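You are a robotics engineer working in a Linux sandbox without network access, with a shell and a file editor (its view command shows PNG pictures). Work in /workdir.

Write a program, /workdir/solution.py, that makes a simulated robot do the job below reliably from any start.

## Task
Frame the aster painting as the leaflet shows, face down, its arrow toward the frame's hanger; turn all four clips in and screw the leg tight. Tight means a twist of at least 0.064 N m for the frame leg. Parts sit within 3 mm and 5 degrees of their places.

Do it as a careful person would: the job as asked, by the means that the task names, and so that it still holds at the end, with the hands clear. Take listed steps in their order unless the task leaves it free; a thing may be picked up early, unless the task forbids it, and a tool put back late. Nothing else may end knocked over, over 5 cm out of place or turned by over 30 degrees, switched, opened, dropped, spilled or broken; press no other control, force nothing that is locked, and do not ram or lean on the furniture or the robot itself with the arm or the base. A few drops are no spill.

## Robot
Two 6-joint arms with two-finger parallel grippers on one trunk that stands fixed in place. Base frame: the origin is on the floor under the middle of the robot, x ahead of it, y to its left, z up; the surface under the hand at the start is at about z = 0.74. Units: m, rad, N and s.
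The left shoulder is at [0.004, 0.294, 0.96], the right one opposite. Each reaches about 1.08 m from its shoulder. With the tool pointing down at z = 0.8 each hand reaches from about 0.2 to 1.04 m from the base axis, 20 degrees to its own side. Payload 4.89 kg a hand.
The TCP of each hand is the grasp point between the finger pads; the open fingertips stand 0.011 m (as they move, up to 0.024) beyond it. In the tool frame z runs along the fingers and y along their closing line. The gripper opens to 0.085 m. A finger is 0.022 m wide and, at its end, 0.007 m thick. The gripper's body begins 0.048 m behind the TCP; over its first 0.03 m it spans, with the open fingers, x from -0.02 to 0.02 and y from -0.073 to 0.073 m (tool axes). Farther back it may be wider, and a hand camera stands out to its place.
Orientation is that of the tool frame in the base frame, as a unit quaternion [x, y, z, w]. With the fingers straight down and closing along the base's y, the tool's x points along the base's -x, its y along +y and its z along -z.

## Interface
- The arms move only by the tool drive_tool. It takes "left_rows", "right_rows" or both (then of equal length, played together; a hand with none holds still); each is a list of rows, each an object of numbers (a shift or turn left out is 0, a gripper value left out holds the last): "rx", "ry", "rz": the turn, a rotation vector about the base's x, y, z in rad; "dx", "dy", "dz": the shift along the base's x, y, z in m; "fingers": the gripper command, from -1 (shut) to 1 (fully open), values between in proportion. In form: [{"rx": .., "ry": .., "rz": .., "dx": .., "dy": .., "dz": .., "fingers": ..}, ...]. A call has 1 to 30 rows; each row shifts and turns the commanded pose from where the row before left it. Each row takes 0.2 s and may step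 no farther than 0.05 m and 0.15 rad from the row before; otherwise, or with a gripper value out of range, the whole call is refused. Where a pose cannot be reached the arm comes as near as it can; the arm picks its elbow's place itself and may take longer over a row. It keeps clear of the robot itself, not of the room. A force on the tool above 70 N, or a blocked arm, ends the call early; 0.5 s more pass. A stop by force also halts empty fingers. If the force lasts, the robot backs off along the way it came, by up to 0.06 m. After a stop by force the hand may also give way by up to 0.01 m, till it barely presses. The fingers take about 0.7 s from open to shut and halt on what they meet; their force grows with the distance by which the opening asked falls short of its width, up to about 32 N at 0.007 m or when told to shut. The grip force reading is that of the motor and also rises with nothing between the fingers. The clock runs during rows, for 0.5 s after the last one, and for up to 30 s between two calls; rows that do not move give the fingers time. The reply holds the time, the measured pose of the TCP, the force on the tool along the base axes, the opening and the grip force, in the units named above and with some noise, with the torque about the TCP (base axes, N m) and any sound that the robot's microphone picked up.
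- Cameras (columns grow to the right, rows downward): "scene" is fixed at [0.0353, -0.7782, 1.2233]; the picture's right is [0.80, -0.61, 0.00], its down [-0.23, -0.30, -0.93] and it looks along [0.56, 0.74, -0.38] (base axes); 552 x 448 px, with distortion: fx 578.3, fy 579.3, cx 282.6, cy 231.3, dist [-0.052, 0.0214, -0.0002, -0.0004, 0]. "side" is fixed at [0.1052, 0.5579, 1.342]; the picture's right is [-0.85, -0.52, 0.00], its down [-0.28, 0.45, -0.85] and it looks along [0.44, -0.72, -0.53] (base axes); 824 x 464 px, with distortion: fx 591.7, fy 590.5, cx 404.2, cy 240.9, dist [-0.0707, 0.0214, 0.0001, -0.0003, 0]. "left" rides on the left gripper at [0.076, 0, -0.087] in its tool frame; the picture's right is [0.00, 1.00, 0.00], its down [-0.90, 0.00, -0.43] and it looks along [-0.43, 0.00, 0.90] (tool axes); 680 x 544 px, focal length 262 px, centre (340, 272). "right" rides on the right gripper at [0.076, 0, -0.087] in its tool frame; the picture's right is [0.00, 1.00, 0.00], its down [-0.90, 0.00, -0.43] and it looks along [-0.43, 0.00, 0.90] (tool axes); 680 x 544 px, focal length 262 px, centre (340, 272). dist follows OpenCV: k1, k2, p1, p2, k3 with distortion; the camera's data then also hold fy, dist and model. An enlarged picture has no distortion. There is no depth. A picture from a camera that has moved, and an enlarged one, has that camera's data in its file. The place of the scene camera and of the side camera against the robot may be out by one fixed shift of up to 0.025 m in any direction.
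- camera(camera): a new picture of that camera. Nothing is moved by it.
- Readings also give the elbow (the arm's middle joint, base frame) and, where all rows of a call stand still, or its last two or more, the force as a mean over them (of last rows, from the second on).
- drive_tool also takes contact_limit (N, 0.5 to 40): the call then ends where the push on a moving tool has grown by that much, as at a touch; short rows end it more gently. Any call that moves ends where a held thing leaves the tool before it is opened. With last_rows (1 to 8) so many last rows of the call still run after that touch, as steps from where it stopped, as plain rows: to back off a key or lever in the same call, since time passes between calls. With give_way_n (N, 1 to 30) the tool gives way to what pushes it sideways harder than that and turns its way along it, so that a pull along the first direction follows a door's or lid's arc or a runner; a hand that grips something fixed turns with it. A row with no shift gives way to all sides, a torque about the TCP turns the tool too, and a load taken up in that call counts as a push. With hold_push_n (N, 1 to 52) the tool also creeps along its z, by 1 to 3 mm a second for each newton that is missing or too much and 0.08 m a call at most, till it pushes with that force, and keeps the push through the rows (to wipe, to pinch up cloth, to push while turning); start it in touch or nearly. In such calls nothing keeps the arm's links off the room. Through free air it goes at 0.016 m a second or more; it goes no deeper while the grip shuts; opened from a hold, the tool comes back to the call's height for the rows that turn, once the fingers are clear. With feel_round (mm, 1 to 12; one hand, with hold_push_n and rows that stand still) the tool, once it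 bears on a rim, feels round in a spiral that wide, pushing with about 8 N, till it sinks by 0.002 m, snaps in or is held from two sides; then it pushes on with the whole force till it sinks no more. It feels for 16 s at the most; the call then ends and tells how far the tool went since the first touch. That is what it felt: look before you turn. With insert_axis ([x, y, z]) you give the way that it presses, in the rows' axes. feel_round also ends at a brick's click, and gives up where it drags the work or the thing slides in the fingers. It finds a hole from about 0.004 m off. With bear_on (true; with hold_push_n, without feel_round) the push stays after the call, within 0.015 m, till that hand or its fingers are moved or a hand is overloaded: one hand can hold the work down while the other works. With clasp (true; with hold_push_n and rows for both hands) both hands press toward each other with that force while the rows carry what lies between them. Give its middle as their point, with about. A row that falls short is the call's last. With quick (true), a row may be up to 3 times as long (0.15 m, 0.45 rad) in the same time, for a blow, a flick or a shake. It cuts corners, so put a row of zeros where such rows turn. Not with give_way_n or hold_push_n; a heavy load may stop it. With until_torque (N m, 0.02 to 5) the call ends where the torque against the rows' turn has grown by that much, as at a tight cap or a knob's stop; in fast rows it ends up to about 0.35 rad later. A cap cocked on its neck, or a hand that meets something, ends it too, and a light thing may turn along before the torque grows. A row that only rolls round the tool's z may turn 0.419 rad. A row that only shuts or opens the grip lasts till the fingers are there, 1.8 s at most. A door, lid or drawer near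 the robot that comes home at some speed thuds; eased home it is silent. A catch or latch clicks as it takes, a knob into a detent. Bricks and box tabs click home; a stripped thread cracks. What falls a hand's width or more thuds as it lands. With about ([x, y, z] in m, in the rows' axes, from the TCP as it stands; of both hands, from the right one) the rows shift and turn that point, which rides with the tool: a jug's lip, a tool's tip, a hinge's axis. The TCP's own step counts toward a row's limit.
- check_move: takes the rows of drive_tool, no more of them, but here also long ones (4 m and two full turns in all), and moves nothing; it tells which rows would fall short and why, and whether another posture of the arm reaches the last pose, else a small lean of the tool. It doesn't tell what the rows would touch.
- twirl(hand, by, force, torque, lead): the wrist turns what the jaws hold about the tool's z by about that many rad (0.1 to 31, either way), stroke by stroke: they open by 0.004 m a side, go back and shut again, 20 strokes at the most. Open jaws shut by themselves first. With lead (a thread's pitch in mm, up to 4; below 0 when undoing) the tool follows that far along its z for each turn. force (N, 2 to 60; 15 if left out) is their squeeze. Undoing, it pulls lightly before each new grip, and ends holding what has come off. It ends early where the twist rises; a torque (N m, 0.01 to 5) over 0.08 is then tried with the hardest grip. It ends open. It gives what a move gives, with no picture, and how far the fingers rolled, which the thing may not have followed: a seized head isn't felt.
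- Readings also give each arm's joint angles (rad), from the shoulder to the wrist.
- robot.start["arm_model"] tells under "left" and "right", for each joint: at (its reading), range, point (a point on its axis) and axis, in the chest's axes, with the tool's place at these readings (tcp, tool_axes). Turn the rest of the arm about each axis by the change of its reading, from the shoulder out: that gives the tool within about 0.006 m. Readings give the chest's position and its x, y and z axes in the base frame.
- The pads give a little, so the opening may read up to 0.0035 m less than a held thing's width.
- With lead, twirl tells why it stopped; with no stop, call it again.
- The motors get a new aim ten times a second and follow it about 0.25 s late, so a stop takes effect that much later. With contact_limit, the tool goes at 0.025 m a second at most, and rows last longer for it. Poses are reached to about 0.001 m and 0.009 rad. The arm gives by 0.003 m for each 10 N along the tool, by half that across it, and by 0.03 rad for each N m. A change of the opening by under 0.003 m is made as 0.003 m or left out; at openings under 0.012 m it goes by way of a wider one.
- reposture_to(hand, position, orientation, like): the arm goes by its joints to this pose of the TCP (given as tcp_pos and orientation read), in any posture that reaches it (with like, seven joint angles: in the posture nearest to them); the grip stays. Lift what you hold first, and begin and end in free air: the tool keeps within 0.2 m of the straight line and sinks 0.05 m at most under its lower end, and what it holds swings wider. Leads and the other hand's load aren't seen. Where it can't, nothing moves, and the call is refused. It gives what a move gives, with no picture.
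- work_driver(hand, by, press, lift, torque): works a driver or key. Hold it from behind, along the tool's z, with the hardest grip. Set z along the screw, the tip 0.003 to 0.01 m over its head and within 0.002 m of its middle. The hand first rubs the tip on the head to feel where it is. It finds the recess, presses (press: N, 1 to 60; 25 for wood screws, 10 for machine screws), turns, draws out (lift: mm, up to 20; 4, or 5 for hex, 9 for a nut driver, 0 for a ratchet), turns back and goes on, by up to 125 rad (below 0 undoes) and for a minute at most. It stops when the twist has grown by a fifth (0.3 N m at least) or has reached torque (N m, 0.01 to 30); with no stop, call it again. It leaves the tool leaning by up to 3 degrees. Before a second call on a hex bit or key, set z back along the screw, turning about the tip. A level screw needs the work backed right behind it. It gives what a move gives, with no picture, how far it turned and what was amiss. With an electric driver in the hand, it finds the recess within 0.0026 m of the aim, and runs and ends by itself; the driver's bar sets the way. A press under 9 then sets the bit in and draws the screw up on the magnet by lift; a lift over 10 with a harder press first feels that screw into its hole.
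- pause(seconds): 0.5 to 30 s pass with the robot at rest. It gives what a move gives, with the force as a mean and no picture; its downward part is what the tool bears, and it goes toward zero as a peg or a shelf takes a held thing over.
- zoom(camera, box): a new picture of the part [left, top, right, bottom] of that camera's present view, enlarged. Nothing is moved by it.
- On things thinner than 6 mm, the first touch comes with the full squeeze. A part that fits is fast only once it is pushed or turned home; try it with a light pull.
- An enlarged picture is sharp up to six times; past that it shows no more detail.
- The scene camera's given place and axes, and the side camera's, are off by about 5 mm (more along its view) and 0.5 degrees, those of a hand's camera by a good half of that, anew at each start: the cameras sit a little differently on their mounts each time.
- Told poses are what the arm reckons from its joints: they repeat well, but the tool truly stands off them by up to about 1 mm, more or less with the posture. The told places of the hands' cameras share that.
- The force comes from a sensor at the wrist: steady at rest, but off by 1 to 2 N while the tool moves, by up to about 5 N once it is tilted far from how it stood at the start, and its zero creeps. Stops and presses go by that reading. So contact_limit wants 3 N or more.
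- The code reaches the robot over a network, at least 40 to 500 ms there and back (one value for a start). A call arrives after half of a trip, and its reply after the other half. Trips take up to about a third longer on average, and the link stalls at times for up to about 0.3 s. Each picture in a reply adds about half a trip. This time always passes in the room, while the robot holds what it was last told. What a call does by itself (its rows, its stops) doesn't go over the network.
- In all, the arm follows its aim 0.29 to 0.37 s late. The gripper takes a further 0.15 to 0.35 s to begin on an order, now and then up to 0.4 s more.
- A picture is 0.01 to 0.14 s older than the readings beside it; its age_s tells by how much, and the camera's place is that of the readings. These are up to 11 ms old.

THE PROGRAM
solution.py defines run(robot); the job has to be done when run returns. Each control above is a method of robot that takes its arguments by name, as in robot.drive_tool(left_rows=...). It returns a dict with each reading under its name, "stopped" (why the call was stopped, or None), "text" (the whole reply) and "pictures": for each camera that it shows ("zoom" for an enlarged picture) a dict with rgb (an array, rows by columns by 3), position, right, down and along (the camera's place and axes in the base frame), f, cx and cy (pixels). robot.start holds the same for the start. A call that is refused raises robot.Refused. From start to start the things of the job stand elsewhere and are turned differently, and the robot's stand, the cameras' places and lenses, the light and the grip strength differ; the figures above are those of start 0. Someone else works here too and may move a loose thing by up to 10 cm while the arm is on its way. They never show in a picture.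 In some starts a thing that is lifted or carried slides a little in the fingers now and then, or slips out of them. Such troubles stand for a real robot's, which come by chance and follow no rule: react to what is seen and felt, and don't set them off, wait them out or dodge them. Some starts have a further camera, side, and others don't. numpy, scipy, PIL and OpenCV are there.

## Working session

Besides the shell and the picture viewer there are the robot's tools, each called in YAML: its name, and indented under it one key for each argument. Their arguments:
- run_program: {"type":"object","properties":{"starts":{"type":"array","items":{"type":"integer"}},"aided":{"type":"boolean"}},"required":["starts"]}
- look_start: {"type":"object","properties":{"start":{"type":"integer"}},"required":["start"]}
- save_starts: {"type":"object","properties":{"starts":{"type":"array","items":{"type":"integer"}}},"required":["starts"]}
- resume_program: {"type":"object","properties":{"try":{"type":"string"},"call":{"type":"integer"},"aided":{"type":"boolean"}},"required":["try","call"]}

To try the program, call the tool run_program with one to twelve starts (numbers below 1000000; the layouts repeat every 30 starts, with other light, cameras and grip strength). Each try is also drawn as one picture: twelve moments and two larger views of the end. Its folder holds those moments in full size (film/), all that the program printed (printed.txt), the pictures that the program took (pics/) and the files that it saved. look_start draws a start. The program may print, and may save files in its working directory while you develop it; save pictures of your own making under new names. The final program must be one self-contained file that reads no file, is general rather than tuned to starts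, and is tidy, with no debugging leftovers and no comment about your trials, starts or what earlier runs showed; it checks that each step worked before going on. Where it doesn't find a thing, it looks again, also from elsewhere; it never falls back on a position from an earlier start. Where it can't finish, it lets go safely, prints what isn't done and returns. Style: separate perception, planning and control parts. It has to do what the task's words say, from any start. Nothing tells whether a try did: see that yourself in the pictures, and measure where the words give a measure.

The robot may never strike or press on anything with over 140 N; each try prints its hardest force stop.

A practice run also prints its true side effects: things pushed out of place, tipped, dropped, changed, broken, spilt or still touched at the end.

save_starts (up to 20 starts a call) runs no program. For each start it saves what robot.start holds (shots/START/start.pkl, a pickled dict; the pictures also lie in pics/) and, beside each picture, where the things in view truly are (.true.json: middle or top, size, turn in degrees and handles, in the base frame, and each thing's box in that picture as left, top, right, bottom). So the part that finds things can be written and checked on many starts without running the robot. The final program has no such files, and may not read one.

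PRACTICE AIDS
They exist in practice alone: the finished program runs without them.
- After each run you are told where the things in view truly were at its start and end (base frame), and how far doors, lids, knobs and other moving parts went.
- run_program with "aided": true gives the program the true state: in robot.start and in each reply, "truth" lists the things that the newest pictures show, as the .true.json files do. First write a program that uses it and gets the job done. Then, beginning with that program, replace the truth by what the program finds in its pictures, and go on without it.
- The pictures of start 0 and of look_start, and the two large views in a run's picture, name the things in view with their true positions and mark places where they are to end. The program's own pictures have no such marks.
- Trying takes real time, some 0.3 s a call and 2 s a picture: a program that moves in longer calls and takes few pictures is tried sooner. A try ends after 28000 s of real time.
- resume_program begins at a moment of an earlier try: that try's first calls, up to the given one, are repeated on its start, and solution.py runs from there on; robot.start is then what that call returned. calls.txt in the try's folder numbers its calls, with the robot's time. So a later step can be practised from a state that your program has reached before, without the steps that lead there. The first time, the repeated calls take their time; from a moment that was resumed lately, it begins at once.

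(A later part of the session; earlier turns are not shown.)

run_program:
  starts: [5,8]
  aided: true

```text
start 5: the program ran to its end; ended at 618 s after 236 calls; force stops 0; side effects: none; picture: runs/015_start5/film.png
truly, at the start (base frame, m): acrylic pane middle [0.295, -0.225, 0.799], turned -90.0 degrees; window mount middle [0.43, 0.255, 0.799], turned -90.0 degrees; aster painting middle [0.43, -0.225, 0.799], turned -90.0 degrees; frame backboard middle [0.291, 0.255, 0.799], turned -90.0 degrees; frame leg middle [0.26, -0.055, 0.788], turned -90.0 degrees; picture frame leaflet middle [0.642, 0.012, 0.873], turned -90.0 degrees; right turn clip middle [0.398, -0.068, 0.767], turned to 0.0 degrees (shut 0.0, open 90.0); far turn clip middle [0.458, 0.047, 0.767], turned to 0.0 degrees (shut 0.0, open 90.0); near turn clip middle [0.342, -0.033, 0.767], turned to 0.0 degrees (shut 0.0, open 90.0); picture frame middle [0.4, 0.015, 0.757], turned -90.0 degrees; picture frame drawing board middle [0.37, 0.015, 0.75], turned -90.0 degrees; left turn clip middle [0.402, 0.098, 0.767], turned to 0.0 degrees (shut 0.0, open 90.0)
truly, at the end (base frame, m): acrylic pane middle [0.402, 0.018, 0.755], turned -91.0 degrees; window mount middle [0.402, 0.018, 0.757], turned -91.0 degrees; aster painting middle [0.402, 0.017, 0.759], turned -91.0 degrees; frame backboard middle [0.402, 0.017, 0.764], turned -91.0 degrees; frame leg middle [0.428, 0.017, 0.797], turned -89.0 degrees; left turn clip middle [0.395, 0.09, 0.767], turned to 89.8 degrees (shut 0.0, open 90.0); right turn clip middle [0.408, -0.055, 0.767], turned to 89.5 degrees (shut 0.0, open 90.0); near turn clip middle [0.354, -0.02, 0.767], turned to 89.7 degrees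 (shut 0.0, open 90.0); far turn clip middle [0.45, 0.059, 0.767], turned to 90.2 degrees (shut 0.0, open 90.0)
truly, parts that move: right turn clip turns from 0 (shut) to 90 (open) degrees: 0 at the start, 0 to 89.5 on the way, 89.5 at the end; far turn clip turns from 0 (shut) to 90 (open) degrees: 0 at the start, 0 to 90.2 on the way, 90.2 at the end; near turn clip turns from 0 (shut) to 90 (open) degrees: 0 at the start, 0 to 89.7 on the way, 89.7 at the end; left turn clip turns from 0 (shut) to 90 (open) degrees: 0 at the start, 0 to 89.8 on the way, 89.8 at the end
The painting is framed, the clips are turned in and the leg is tight.

start 8: the program ran to its end; ended at 566 s after 231 calls; force stops 0; side effects: none; picture: runs/015_start8/film.png
truly, at the start (base frame, m): acrylic pane middle [0.395, -0.225, 0.799], turned -90.0 degrees; window mount middle [0.53, 0.255, 0.799], turned -90.0 degrees; aster painting middle [0.53, -0.225, 0.799], turned -90.0 degrees; frame backboard middle [0.391, 0.255, 0.799], turned -90.0 degrees; frame leg middle [0.36, -0.055, 0.788], turned -90.0 degrees; right turn clip middle [0.498, -0.068, 0.767], turned to 0.0 degrees (shut 0.0, open 90.0); picture frame leaflet middle [0.79, 0.076, 0.873], turned -76.0 degrees; near turn clip middle [0.442, -0.033, 0.767], turned to 0.0 degrees (shut 0.0, open 90.0); picture frame middle [0.5, 0.015, 0.757], turned -90.0 degrees; far turn clip middle [0.558, 0.047, 0.767], turned to 0.0 degrees (shut 0.0, open 90.0); picture frame drawing board middle [0.47, 0.015, 0.75], turned -90.0 degrees; left turn clip middle [0.502, 0.098, 0.767], turned to 0.0 degrees (shut 0.0, open 90.0); light switch rocker middle [1.086, 0.35, 1.143], turned to 7.0 degrees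 (shut -7.0, open 7.0)
truly, at the end (base frame, m): acrylic pane middle [0.501, 0.006, 0.755], turned -90.0 degrees; window mount middle [0.5, 0.006, 0.757], turned -90.0 degrees; aster painting middle [0.5, 0.006, 0.759], turned -90.0 degrees; frame backboard middle [0.5, 0.006, 0.764], turned -90.0 degrees; frame leg middle [0.526, 0.007, 0.797], turned -88.0 degrees; right turn clip middle [0.508, -0.066, 0.767], turned to 89.7 degrees (shut 0.0, open 90.0); left turn clip middle [0.492, 0.079, 0.767], turned to 90.2 degrees (shut 0.0, open 90.0); near turn clip middle [0.453, -0.031, 0.767], turned to 89.7 degrees (shut 0.0, open 90.0); far turn clip middle [0.548, 0.049, 0.767], turned to 90.0 degrees (shut 0.0, open 90.0)
truly, parts that move: right turn clip turns from 0 (shut) to 90 (open) degrees: 0 at the start, 0 to 89.7 on the way, 89.7 at the end; near turn clip turns from 0 (shut) to 90 (open) degrees: 0 at the start, 0 to 89.7 on the way, 89.7 at the end; far turn clip turns from 0 (shut) to 90 (open) degrees: 0 at the start, 0 to 90 on the way, 90 at the end; left turn clip turns from 0 (shut) to 90 (open) degrees: 0 at the start, 0 to 90.2 on the way, 90.2 at the end; light switch rocker turns from -7 (shut) to 7 (open) degrees: 7 at the start, 7 to 7 on the way, 7 at the end
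The painting is framed, the clips are turned in and the leg is tight.
```

```bash
cd /workdir && ls && cat build.sh && wc -l src/* && cat src/00_head.py src/20_planning.py
```

```text
__pycache__
build.sh
dev
mont.py
pics
runs
shots
solution.py
src
start0
tab.py
tmp
#!/bin/sh
# build.sh final | build.sh dev [extra.py]
cd /workdir
if [ "$1" = final ]; then cat src/[0-9]*.py > solution.py; else cat src/[0-9]*.py $2 dev/wrap.py > solution.py; fi
python3 -m py_compile solution.py && wc -l solution.py
  127 src/00_head.py
  422 src/10_perception.py
  169 src/20_planning.py
  130 src/30_control.py
  314 src/40_job.py
 1162 total
"""Frame the aster painting: lay in the four sheets, turn the clips in, screw the leg on.

The file has five parts: what is known of the kit and the gripper, perception,
planning, control, and the job that ties them together. Lengths are in metres,
angles in degrees unless a name says otherwise.
"""
from dataclasses import dataclass

import cv2
import numpy as np
from scipy import ndimage
from scipy.optimize import least_squares
from scipy.spatial.transform import Rotation

# ---------------------------------------------------------------------------
# The kit, the gripper and basic geometry
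# ---------------------------------------------------------------------------

X, Y, Z = np.eye(3)

BOARD_HEIGHT_GUESS = 0.748      # of the green drawing board; measured before the work begins

# The frame's own axes: x points away from the hanger, z = 0 is its rim.
FRAME_SIZE = np.array([0.142, 0.192])
FRAME_HEIGHT = 0.016
REBATE_SIZE = np.array([0.104, 0.154])
REBATE_DEPTH = 0.010

# A sheet's own axes are the frame's once it lies in it as the leaflet shows.
SHEET_SIZE = np.array([0.102, 0.152])
THICKNESS = {"pane": 0.002, "mount": 0.002, "painting": 0.002, "backboard": 0.003}
STACK = tuple(THICKNESS)        # the leaflet's order, from the front of the frame to its back
BOSS_RADIUS, BOSS_HEIGHT = 0.0085, 0.006

HOLDER_SIZE = np.array([0.0195, 0.07])      # the slotted blocks that the sheets stand in
BLOCK_SIZE = np.array([0.026, 0.026])       # the block that the leg stands on
STAND_HEIGHT = 0.012

SCREW_RADIUS = 0.003
FIN_REACH, FIN_HEIGHT = 0.014, 0.012        # a clip's grip: from its screw, over the rim
LEG_WIDTH, LEG_LENGTH, STUD_LENGTH = 0.015, 0.062, 0.005

FULL_OPENING = 0.085
CAMERA_IN_TOOL = np.array([0.076, 0.0, -0.087])


def turn(axis, degrees):
    return Rotation.from_rotvec(np.radians(degrees) * np.asarray(axis, float)).as_matrix()


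def unit(vector):
    return vector / np.linalg.norm(vector, axis=-1, keepdims=True)


def sign(value):
    return 1.0 if value >= 0 else -1.0


def wrap(degrees, period=360.0):
    return (degrees + period / 2) % period - period / 2


def heading(vector):
    return np.degrees(np.arctan2(vector[1], vector[0]))


def axes_from(x, z):
    """Right-handed axes with this z, and x as near to the given one as can be."""
    z = unit(np.asarray(z, float))
    y = unit(np.cross(z, x))
    return np.column_stack([np.cross(y, z), y, z])


def fingertip(opening):
    """How far the fingertips stand beyond the TCP; they swing back as they open."""
    link, swing = 0.057, max(opening / 2 - 0.005, 0.0)
    return 0.0237 - link + np.sqrt(link ** 2 - swing ** 2)


@dataclass(frozen=True, eq=False)
class Pose:
    """A place and a set of axes (the columns)."""
    origin: np.ndarray
    axes: np.ndarray

    @staticmethod
    def level(origin, yaw=0.0):
        return Pose(np.asarray(origin, float), turn(Z, yaw))

    x = property(lambda self: self.axes[:, 0])
    y = property(lambda self: self.axes[:, 1])
    z = property(lambda self: self.axes[:, 2])

    def at(self, local):
        return self.origin + np.asarray(local, float) @ self.axes.T

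    def local(self, points):
        return (np.asarray(points, float) - self.origin) @ self.axes

    def moved_to(self, origin):
        return Pose(np.asarray(origin, float), self.axes)

    def shifted(self, shift):
        return self.moved_to(self.origin + shift)

    def turned(self, rotation, about=None):
        about = self.origin if about is None else about
        return Pose(about + rotation @ (self.origin - about), rotation @ self.axes)

    def carrying(self, other):
        """The pose that is `other` when told in this pose's axes."""
        return Pose(self.at(other.origin), self.axes @ other.axes)

    def relative(self, other):
        """`other` told in this pose's axes."""
        return Pose(self.local(other.origin), self.axes.T @ other.axes)

    def nudged(self, change):
        """Shifted and turned in its own axes by six numbers (m, rad)."""
        change = np.asarray(change, float)
        return self.carrying(Pose(change[:3], Rotation.from_rotvec(change[3:]).as_matrix()))

    def step_to(self, other):
        """The shift and the rotation vector (rad) that lead to another pose."""
        return other.origin - self.origin, Rotation.from_matrix(other.axes @ self.axes.T).as_rotvec()


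# ---------------------------------------------------------------------------
# Planning: where the tool has to be
# ---------------------------------------------------------------------------

GRIP_DEPTH = 0.018          # how much of a sheet lies between the fingers
BOSS_BERTH = 0.025          # how far beside its boss the backboard is gripped
ENTRY_YAW = 17              # a sheet enters the rebate askew, so that its ends clear the rim
LEAN = 60                   # the slope at which the fingers open to lower it
LOWERING_OPENING = 0.020
LEG_GRIP_DEPTH = 0.028
LOOK_HEIGHT = 0.22          # of the camera over the frame
CLEAR_HEIGHT = 0.16         # of the TCP over the board: the fingers pass over all that stands


def downward(camera_side):
    """Tool axes with the fingers straight down and the camera on this side."""
    return axes_from(camera_side, -Z)


def either_way(direction, preferred):
    return direction * sign(direction @ preferred)


def eye_at(eye, axes):
    """The tool's pose that puts its camera at the eye."""
    return Pose(eye - axes @ CAMERA_IN_TOOL, axes)


def over_frame(frame, camera_side, shift=(0.0, 0.0), height=LOOK_HEIGHT):
    """A pose from which the camera sees the whole rim, and none of the frame's outer walls."""
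    return eye_at(frame.at([*shift, height]) + 0.03 * camera_side, downward(camera_side))


def calibration_tour(frame, easy):
    """Poses that show the frame with the camera turned, tilted, near and far."""
    along, across = either_way(frame.y, easy), either_way(frame.x, easy)
    tilted = turn(np.cross(Z, across), -20) @ downward(across)
    return [over_frame(frame, -along, (0.03, 0), 0.33),
            over_frame(frame, -along, (-0.04, 0)),
            eye_at(frame.at([0, 0, LOOK_HEIGHT]) + 0.02 * across, tilted),
            over_frame(frame, along, (-0.04, 0), 0.33),
            over_frame(frame, along, (0.04, 0))]


def survey_tour(board, easy, stagger):
    """Poses that show one end of the board from before, above and behind what stands on it."""
    outward, before = either_way(board.y, easy), either_way(board.x, -X)
    end = board.origin + (0.24 + stagger) * outward + 0.31 * Z
    return [eye_at(end + 0.16 * before, downward(before)),
            eye_at(end + 0.01 * before, downward(outward)),
            eye_at(end - 0.13 * before, downward(outward))]


def facing_holder(holder, easy, from_behind=False):
    """A pose that shows a face of the sheet in a holder."""
    before, along = either_way(holder.x, -X), either_way(holder.y, easy)
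    if from_behind:
        return eye_at(holder.origin - 0.08 * before + 0.02 * along + 0.29 * Z, downward(along))
    return eye_at(holder.origin + 0.09 * before + 0.28 * Z, downward(before))


def over_stand(stand, camera_side):
    return eye_at(stand.origin + 0.26 * Z, downward(camera_side))


def upright_in(holder, sheet, symmetric, frame):
    """A sheet's pose once the fingers have set it upright in its holder's slot.

    One that fits either way round is given the axes that spare the hand a half turn.
    """
    x, z = sign(sheet.x[2]) * Z, either_way(holder.x, sheet.z)
    if symmetric:
        x, z = -Z, either_way(holder.x, frame.x)
    along = holder.local(sheet.origin)[1]
    return Pose(holder.at([0, along, SHEET_SIZE[0] / 2 - STAND_HEIGHT]), axes_from(x, z))


def sheet_grip(kind, sheet, camera_side, clips):
    """The tool's pose in a standing sheet's own axes: on its upper edge, from above."""
    top = sign(sheet.x[2])
    beside = 0.0
    if kind == "backboard":
        in_the_way = [clip.screw[1] for clip in clips if top * clip.screw[0] > REBATE_SIZE[0] / 2]
        beside = -sign(sum(in_the_way)) * BOSS_BERTH
    return Pose(np.array([top * (SHEET_SIZE[0] / 2 + fingertip(0) - GRIP_DEPTH), beside, 0]),
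                axes_from(sign(camera_side @ sheet.y) * Y, -top * X))


def stack_height(kinds):
    """The top of these sheets in the frame, over its rim."""
    return sum(THICKNESS[kind] for kind in kinds) - REBATE_DEPTH


class LayDown:
    """The tool's poses for laying a sheet, held by a long edge, into the rebate.

    The sheet is stood in the rebate, leant over with its foot against the wall, and
    let down on the lower finger like a lid.
    """

    def __init__(self, kind, grip, frame):
        self.grip, self.frame = grip, frame
        self.thickness = THICKNESS[kind]
        self.floor = stack_height(STACK[:STACK.index(kind)])
        self.top = sign(grip.origin[0])

    @property
    def depth(self):
        return SHEET_SIZE[0] / 2 + fingertip(0) - abs(self.grip.origin[0])

    def holding(self, foot, slope):
        axes = turn(Y, -self.top * slope)
        sheet = Pose(foot + self.top * SHEET_SIZE[0] / 2 * axes[:, 0], axes)
        return self.frame.carrying(sheet).carrying(self.grip)

    def upright(self, over_floor, yaw=0.0):
        return self.holding((self.floor + over_floor) * Z, 90).turned(turn(Z, yaw), self.frame.origin)

    def leaning_over(self):
        slope = np.radians(LEAN)
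        to_wall = REBATE_SIZE[0] / 2 - self.thickness / 2 * np.sin(slope) - 0.0005
        return [self.holding([-self.top * to_wall * part, 0,
                              self.floor + 0.001 + self.thickness / 2 * np.cos(slope) * part],
                             90 - (90 - LEAN) * part) for part in np.linspace(0.1, 1, 10)]

    def lowering(self):
        """With the fingers open: down the arc, a push toward the wall, and away."""
        held = self.frame.relative(self.holding(np.zeros(3), LEAN))
        pad_normal = turn(Y, -self.top * LEAN)[:, 2]

        def bearing(slope, depth):
            run = (REBATE_SIZE[0] / 2 - self.thickness * np.sin(slope)
                   - SHEET_SIZE[0] * np.cos(slope))
            edge = np.array([-self.top * run, held.origin[1],
                             self.floor + SHEET_SIZE[0] * np.sin(slope)])
            return self.frame.carrying(held.moved_to(
                edge + pad_normal * LOWERING_OPENING / 2
                - held.z * (fingertip(LOWERING_OPENING) - depth)))

        last_depth, lean = 0.011, np.radians(LEAN)
        edge_height = 0.003 + 0.007 * np.cos(lean) + last_depth * np.sin(lean)
        slopes = np.linspace(lean - 0.1, np.arcsin((edge_height - self.floor) / SHEET_SIZE[0]), 12)
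        arc = [bearing(*step) for step in zip(slopes, np.linspace(self.depth, last_depth, 12))]
        away = self.top * self.frame.x
        return arc + [arc[-1].shifted(0.001 * mm * away) for mm in (-1, -2, -2, *range(0, 18, 2))]


def seat_probes(frame):
    """Where to feel a sheet's height in the frame: two opposite corners, then the others."""
    return [frame.at([0.040 * x, 0.058 * y, 0]) for x, y in ((1, 1), (-1, -1), (1, -1), (-1, 1))]


def clip_swing(frame, clip, easy):
    """The tool's poses that take a clip by its fin and swing it in."""
    screw = frame.at(clip.screw)
    pointing = frame.axes @ turn(Z, clip.pointing)[:, 0]
    camera_side = pointing * sign(turn(Z, clip.to_go / 2) @ pointing @ easy)
    grip = Pose(screw + FIN_REACH * pointing + (0.0045 + fingertip(0)) * Z, downward(camera_side))
    return [grip.turned(turn(Z, angle), screw) for angle in np.linspace(0, clip.to_go, 13)]


def carrying_height(start, end, standing, board):
    """How high a held thing's foot must pass between two places: over all that stands near the way."""
    way = np.linspace(start, end, 12)
    near = [height for place, size, height in standing
            if np.any(np.all(np.abs(place.local(way)[:, :2]) < size, -1))]
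    return board.origin[2] + max(near, default=FRAME_HEIGHT + FIN_HEIGHT) + 0.015
```

```bash
cd /workdir && cat src/30_control.py src/40_job.py
```

```text
# ---------------------------------------------------------------------------
# Control
# ---------------------------------------------------------------------------

class Failed(Exception):
    """A step can't be done."""


class Slipped(Exception):
    """The held thing has left the fingers."""


class Hand:
    """One arm with its gripper and camera."""

    def __init__(self, robot, name):
        self.robot, self.name = robot, name
        self.side = 1.0 if name == "left" else -1.0
        self.easy = unit(-X + 0.7 * self.side * Y)      # the camera's side with the wrist mid-range
        self.mount = np.zeros(6)
        self.held_width = None
        self.read(robot.start)

    def read(self, reply):
        self.reply = reply
        self.pose = Pose(np.array(self.reading("tcp_pos"), float),
                         Rotation.from_quat(self.reading("orientation")).as_matrix())
        self.opening = self.reading("finger_gap")

    def reading(self, name):
        return self.reply[f"{self.name}_{name}"]

    def drive(self, rows, **options):
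        """Play rows; returns why they were cut short, or None."""
        for first in range(0, len(rows), 30):
            self.read(self.robot.drive_tool(**{f"{self.name}_rows": rows[first:first + 30]}, **options))
            stopped = self.reply["stopped"]
            if self.held_width and (self.opening < self.held_width / 2 or "held thing" in (stopped or "")):
                self.held_width = None
                raise Slipped()
            if stopped:
                return stopped
        return None

    def follow(self, poses, step=0.04, opening=None, **options):
        """Go through the poses in straight lines, at most `step` a row."""
        rows, here = [], self.pose
        for pose in poses:
            shift, twist = here.step_to(pose)
            count = int(max(np.linalg.norm(shift) / step, np.linalg.norm(twist) / 0.14)) + 1
            row = dict(zip(("dx", "dy", "dz", "rx", "ry", "rz"), (np.append(shift, twist) / count).tolist()))
            rows += [dict(row) for _ in range(count)]
            here = pose
        if opening is not None:
            rows[0]["fingers"] = 2 * opening / FULL_OPENING - 1
        return self.drive(rows + [{}], **options)

    def is_at(self, pose, tolerance):
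        shift, twist = self.pose.step_to(pose)
        return np.linalg.norm(shift) < tolerance and np.linalg.norm(twist) < 0.01 + 8 * tolerance

    def move(self, pose, via=(), step=0.04, opening=None, tolerance=0.003):
        """Go to a pose through free air, and make sure of it."""
        for _ in range(3):
            stopped = self.follow([*via, pose], step, opening)
            if stopped and "held thing" not in stopped:
                raise Failed(f"the {self.name} hand was stopped: {stopped}")
            if self.is_at(pose, tolerance):
                return
            via = ()
        if not self.is_at(pose, max(tolerance, 0.003)):
            raise Failed(f"the {self.name} hand can't reach {pose.origin.round(3)}")

    def travel(self, pose, height, step=0.04, opening=None, tolerance=0.003):
        """Go to a pose, crossing no lower than this height and never winding the wrist round."""
        rest = downward(self.easy)
        ends = [Rotation.from_matrix(p.axes @ rest.T).as_rotvec() for p in (self.pose, pose)]
        start, end = (p.origin + max(height - p.origin[2], 0) * Z for p in (self.pose, pose))
        via = [Pose(start + (end - start) * part,
                    Rotation.from_rotvec(ends[0] + (ends[1] - ends[0]) * part).as_matrix() @ rest)
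               for part in (0.0, 0.5, 1.0)]
        self.move(pose, via, step, opening, tolerance)

    def feel(self, pose, step=0.0015, force=3):
        """Go slowly toward a pose; tells whether something firm was met on the way."""
        for _ in range(5):
            before = self.pose
            if self.follow([pose], step, contact_limit=force) is None:
                return False
            if self.is_at(before, 0.0008):
                break
            step = min(step, 0.001)
        return True

    def height_under(self, point, camera_side, lowest, highest):
        """The height of what lies under a point, felt with the shut fingertips, or None."""
        def tips_at(height):
            return Pose(np.append(point[:2], height + fingertip(0)), downward(camera_side))

        self.travel(tips_at(highest), highest + fingertip(0) + 0.01, opening=0.0)
        if not self.feel(tips_at(lowest)):
            return None
        return self.pose.origin[2] - fingertip(0)

    def rise(self, by, step=0.04):
        self.move(self.pose.shifted(by * Z), step=step)

    def open(self, opening):
        self.held_width = None
        self.drive([{"fingers": 2 * opening / FULL_OPENING - 1}])

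    def grip(self, width):
        """Shut the fingers; tells whether they hold something about that wide."""
        self.open(0.0)
        if not width / 2 < self.opening < width + 0.003:
            return False
        self.held_width = self.opening
        return True

    def look(self):
        picture = self.robot.camera(camera=self.name)["pictures"][self.name]
        return View(picture, self.pose, self.opening, self.mount)

    def twirl(self, radians, torque, lead):
        """Screw in what is held; tells whether the twist rose to the torque."""
        self.held_width = None
        self.read(self.robot.twirl(hand=self.name, by=radians, force=15, lead=lead, torque=torque))
        return "twist" in self.reply["text"]


# ---------------------------------------------------------------------------
# The job
# ---------------------------------------------------------------------------

class Job:
    def __init__(self, robot):
        self.hands = [Hand(robot, "left"), Hand(robot, "right")]
        self.board = Pose.level([0.42, 0, BOARD_HEIGHT_GUESS])
        self.frame = None
        self.holders = {}       # the holder of each sheet that still stands
        self.block = None       # the leg's, while it stands there
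        self.active = None

    # --- getting about

    def hand_for(self, point):
        """The hand on that side of the board, with the other one out of its way."""
        return self.take_turn(self.hands[0] if self.board.local(point)[1] > 0 else self.hands[1])

    def take_turn(self, hand):
        if self.active not in (None, hand):
            self.park(self.active)
        self.active = hand
        return hand

    def go(self, hand, pose, **options):
        hand.travel(pose, self.board.origin[2] + CLEAR_HEIGHT, **options)

    def look_from(self, hand, pose):
        self.go(hand, pose, opening=None if hand.held_width else FULL_OPENING, tolerance=0.02)
        return hand.look()

    def park(self, hand):
        self.go(hand, Pose(self.board.origin + [0, 0.35 * hand.side, 0.3], downward(-X)), tolerance=0.05)

    # --- finding things

    def find_frame(self):
        """Look over the table with both hands, from several places if need be."""
        views = []
        for ahead, aside in ((0.42, 0.25), (0.52, 0.2), (0.36, 0.4)):
            for hand in self.hands:
                hand.travel(Pose(np.array([ahead, aside * hand.side, 1.08]), downward(-X)), 1.08,
                            opening=FULL_OPENING, tolerance=0.05)
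                views.append(hand.look())
            self.frame = spot_frame(views, BOARD_HEIGHT_GUESS + FRAME_HEIGHT)
            board = spot_board(views, BOARD_HEIGHT_GUESS)
            if self.frame and board:
                self.board = board
                return
        raise Failed("the frame is not to be seen")

    def calibrate(self, hand):
        """Learn how the hand's camera sits, and the board's height, from the frame."""
        for _ in range(3):
            views = [self.look_from(hand, pose) for pose in calibration_tour(self.frame, hand.easy)]
            seen = calibrate(views, self.frame, height_known=False)
            if seen is None:
                self.search_frame(hand)
                continue
            guess = seen[1].origin[2] - FRAME_HEIGHT
            felt = hand.height_under(seen[1].origin, either_way(seen[1].y, hand.easy),
                                     guess - 0.008, guess + 0.008)
            if felt is None:
                continue
            seen = calibrate(views, seen[1].shifted((felt - guess) * Z), height_known=True)
            frame = seen and facing_from_hanger(views[-1].remounted(seen[0]), seen[1])
            if frame:
                hand.mount, self.frame = seen[0], frame
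                self.board = self.board.moved_to([*self.board.origin[:2], felt])
                return
        raise Failed(f"the {hand.name} camera can't make out the frame")

    def search_frame(self, hand):
        """Find the frame anew, as someone may have moved it."""
        for aside in (0.0, 0.1, -0.1):
            view = self.look_from(hand, Pose(self.board.at([0, aside, 0.32]), downward(-X)))
            found = spot_frame([view], self.frame.origin[2])
            if found:
                self.frame = found if found.x @ self.frame.x > 0 else found.turned(turn(Z, 180))
                return
        raise Failed("the frame is not to be seen any more")

    def see_frame(self, hand, place):
        """Measure the frame from the pose that `place` gives for it; returns the view."""
        for _ in range(4):
            place(self.frame)
            view = hand.look()
            frame = fit_wooden_top([view], self.frame, FRAME_SIZE)
            if frame:
                self.frame = frame
                return view
            self.search_frame(hand)
        raise Failed("the frame can't be measured")

    def view_frame(self, hand):
        return self.see_frame(hand, lambda frame: self.go(
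            hand, over_frame(frame, either_way(frame.y, hand.easy)), opening=FULL_OPENING))

    def inspect(self, hand, holder):
        """What stands in a holder, and its own pose there; (None, None) if nothing does."""
        for from_behind in (False, True):
            view = self.look_from(hand, facing_holder(holder, hand.easy, from_behind))
            face = fit_standing(view, holder)
            kind, sheet = read_face(view, face) if face else (None, None)
            if sheet:
                return kind, sheet
        return None, None

    def survey(self):
        """Find the four sheets in their holders and the leg on its block."""
        views = []
        for stagger in (0.0, -0.07, 0.05):
            for hand in self.hands[::-1]:
                self.take_turn(hand)
                views += [self.look_from(hand, pose) for pose in survey_tour(self.board, hand.easy, stagger)]
            holders, blocks = find_stands(views, self.board)
            if len(holders) >= len(STACK) and blocks:
                break
        self.block = blocks[0] if blocks else None
        for holder in sorted(holders, key=lambda holder: -holder.origin[1]):
            kind, _ = self.inspect(self.hand_for(holder.origin), holder)
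            if kind:
                self.holders[kind] = holder

    def measure_stand(self, hand, stand, size, camera_side):
        for _ in range(2):
            view = self.look_from(hand, over_stand(stand, camera_side))
            found = fit_wooden_top([view], stand, size, (0.005, 0.002, 0.001))
            if found:
                return found
        return stand

    def standing(self):
        """What stands on the board, each with the room that a carried sheet must leave it."""
        things = [(holder, (0.04, SHEET_SIZE[1] + 0.005), SHEET_SIZE[0]) for holder in self.holders.values()]
        if self.block:
            things.append((self.block, (0.04, 0.1), STAND_HEIGHT + LEG_LENGTH))
        return things

    # --- the sheets

    def lay_in(self, kind):
        for _ in range(4):
            try:
                hand, grip = self.take_sheet(kind)
                self.lay_down(hand, kind, grip)
            except Slipped:
                continue
            self.check_seat(hand, kind)
            return
        raise Failed(f"the {kind} keeps slipping")

    def take_sheet(self, kind):
        """Draw a sheet out of its holder; returns the hand and its pose in the sheet's axes."""
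        if kind not in self.holders:
            raise Failed(f"the {kind} is not to be seen")
        hand = self.hand_for(self.holders[kind].origin)
        clips = find_clips(self.view_frame(hand), self.frame) if kind == "backboard" else []
        camera_side = either_way(self.holders[kind].y, hand.easy)
        holder = self.measure_stand(hand, self.holders[kind], HOLDER_SIZE, camera_side)
        found, sheet = self.inspect(hand, holder)
        if found != kind:
            raise Failed(f"the {kind} is not in its holder")
        sheet = upright_in(holder, sheet, symmetric=kind in ("pane", "mount"), frame=self.frame)
        grip = sheet_grip(kind, sheet, camera_side, clips)
        pick = sheet.carrying(grip)
        self.go(hand, pick.shifted((GRIP_DEPTH + 0.008) * Z), opening=0.025, tolerance=0.001)
        if hand.feel(pick, step=0.005, force=4) or not hand.grip(THICKNESS[kind]):
            raise Failed(f"the {kind} can't be gripped")
        grip = sheet.relative(hand.pose)
        grip = Pose(grip.origin * [1, 1, 0], grip.axes.round())
        hand.rise(STAND_HEIGHT + 0.008, step=0.008)
        return hand, grip

    def carry(self, hand, pose, reach, leaving=None):
        """Bring the held thing, whose foot is `reach` below the TCP, to a pose."""
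        standing = [thing for thing in self.standing() if thing[0] is not leaving]
        height = carrying_height(hand.pose.origin, pose.origin, standing, self.board)
        hand.travel(pose, height + reach, step=0.025, tolerance=0.001)

    def lay_down(self, hand, kind, grip):
        plan = LayDown(kind, grip, self.frame)
        yaw = ENTRY_YAW * sign(np.cross(plan.upright(0).x, hand.easy)[2])
        hover = FIN_HEIGHT + 0.015 - plan.floor
        reach = SHEET_SIZE[0] + fingertip(0) - plan.depth

        def over(frame):
            plan.frame = frame
            self.carry(hand, plan.upright(hover, yaw), reach, self.holders.get(kind))

        self.see_frame(hand, over)
        plan.frame = self.frame
        hand.move(plan.upright(0.008 - plan.floor, yaw), tolerance=0.001)
        if hand.feel(plan.upright(0.001, yaw), step=0.001):
            slide = hand.pose.origin[2] - plan.upright(0).origin[2]
            plan.grip = plan.grip.shifted(plan.top * slide * X)
        hand.follow([plan.upright(0.001, part * yaw) for part in np.linspace(1, 0, 8)])

        # The frame gives way when pushed: afterwards the sheet's end lies against its wall.
        push = sign(self.board.local(self.frame.origin)[1]) * -1
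        hand.follow([plan.upright(0.001).shifted(0.003 * push * self.frame.y)], step=0.001)
        frame = fit_wooden_top([hand.look()], self.frame, FRAME_SIZE)
        if frame:
            plan.frame = self.frame = frame
            beside = frame.local(hand.pose.origin)[1] - push * (REBATE_SIZE - SHEET_SIZE)[1] / 2
            plan.grip = plan.grip.moved_to([plan.grip.origin[0], beside, 0])
        hand.follow([plan.upright(0.001), *plan.leaning_over()])
        hand.open(LOWERING_OPENING)
        way = plan.lowering()
        if hand.follow(way):
            hand.follow(way[-1:], step=0.003)
        self.holders.pop(kind, None)
        hand.rise(0.04)

    def check_seat(self, hand, kind):
        view = self.view_frame(hand)
        level = self.frame.origin[2] + stack_height(STACK[:STACK.index(kind) + 1])
        side = either_way(self.frame.y, hand.easy)
        heights = [hand.height_under(point, side, level - 0.004, level + 0.015)
                   for point in seat_probes(self.frame)[:2]]
        if any(height is None or abs(height - level) > 0.0015 for height in heights):
            raise Failed(f"the {kind} doesn't lie flat in the frame")
        if kind in ("painting", "backboard"):
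            found, sheet = read_face(view, self.frame.moved_to([*self.frame.origin[:2], level]))
            if found != kind or sheet is None or not np.allclose(sheet.axes, self.frame.axes, atol=0.1):
                raise Failed(f"the {kind} doesn't lie the right way round")

    # --- the clips

    def turn_clips(self):
        hand = self.take_turn(self.active)
        for _ in range(10):
            clips = find_clips(self.view_frame(hand), self.frame)
            out = [clip for clip in clips if abs(clip.to_go) > 8]
            if not out and len(clips) == 4:
                return
            if out:
                self.turn_clip(hand, out[0])
        raise Failed("not all four clips are turned in")

    def turn_clip(self, hand, clip):
        swing = clip_swing(self.frame, clip, hand.easy)
        hand.travel(swing[0].shifted(0.015 * Z), swing[0].origin[2] + 0.04, opening=0.016, tolerance=0.001)
        if not hand.feel(swing[0], step=0.004, force=4):
            hand.open(0.0)
            hand.follow(swing[1:])
            hand.open(0.016)
        hand.rise(0.03)

    # --- the leg

    def fit_leg(self):
        if self.block is None:
            raise Failed("the leg is not to be seen")
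        hand = self.hand_for(self.block.origin)
        boss = find_boss(self.look_from(hand, eye_at(self.frame.at([0.026, 0, 0.2]), downward(-X))), self.frame)
        self.view_frame(hand)
        if boss is None:
            raise Failed("the boss is not to be seen")
        boss = self.frame.local(boss)
        axes = downward(-X)
        block = self.measure_stand(hand, self.block, BLOCK_SIZE, -X)
        reach = LEG_LENGTH + STUD_LENGTH + fingertip(LEG_WIDTH) - LEG_GRIP_DEPTH
        pick = Pose(block.origin + (reach - STUD_LENGTH) * Z, axes)
        self.go(hand, pick.shifted((LEG_GRIP_DEPTH + 0.008) * Z), opening=0.035, tolerance=0.001)
        if hand.feel(pick, step=0.005, force=4) or not hand.grip(LEG_WIDTH):
            raise Failed("the leg can't be gripped")
        hand.rise(0.015, step=0.008)
        self.block = None

        def over(frame):
            self.carry(hand, Pose(frame.at(boss) + (reach + 0.04) * Z, axes), reach)

        self.see_frame(hand, over)
        hand.move(Pose(self.frame.at(boss) + (reach + 0.012) * Z, axes), tolerance=0.001)
        hand.feel(Pose(self.frame.at(boss) + (reach - 0.008) * Z, axes))
        hand.drive([{}] * 5, hold_push_n=6, feel_round=3)
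        for _ in range(3):
            if hand.twirl(4 * np.pi, torque=0.12, lead=0.8):
                break
        else:
            raise Failed("the leg doesn't get tight")
        hand.open(0.04)
        hand.rise(0.06)

    # --- all of it

    def prepare(self):
        self.find_frame()
        for hand in self.hands:
            self.park(hand)
        for hand in self.hands:
            self.calibrate(self.take_turn(hand))
        self.survey()

    def work(self):
        steps = [("finding the parts", self.prepare)]
        steps += [(f"laying in the {kind}", lambda kind=kind: self.lay_in(kind)) for kind in STACK]
        steps += [("turning the clips in", self.turn_clips), ("screwing the leg on", self.fit_leg)]
        for number, (_, step) in enumerate(steps):
            try:
                step()
            except (Failed, Slipped) as trouble:
                print(f"Stopped: {trouble}. Not done: {', '.join(name for name, _ in steps[number:])}.")
                break
        else:
            print("The painting is framed, the clips are turned in and the leg is tight.")
        for hand in self.hands:
            self.park(hand)


def run(robot):
    Job(robot).work()
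```

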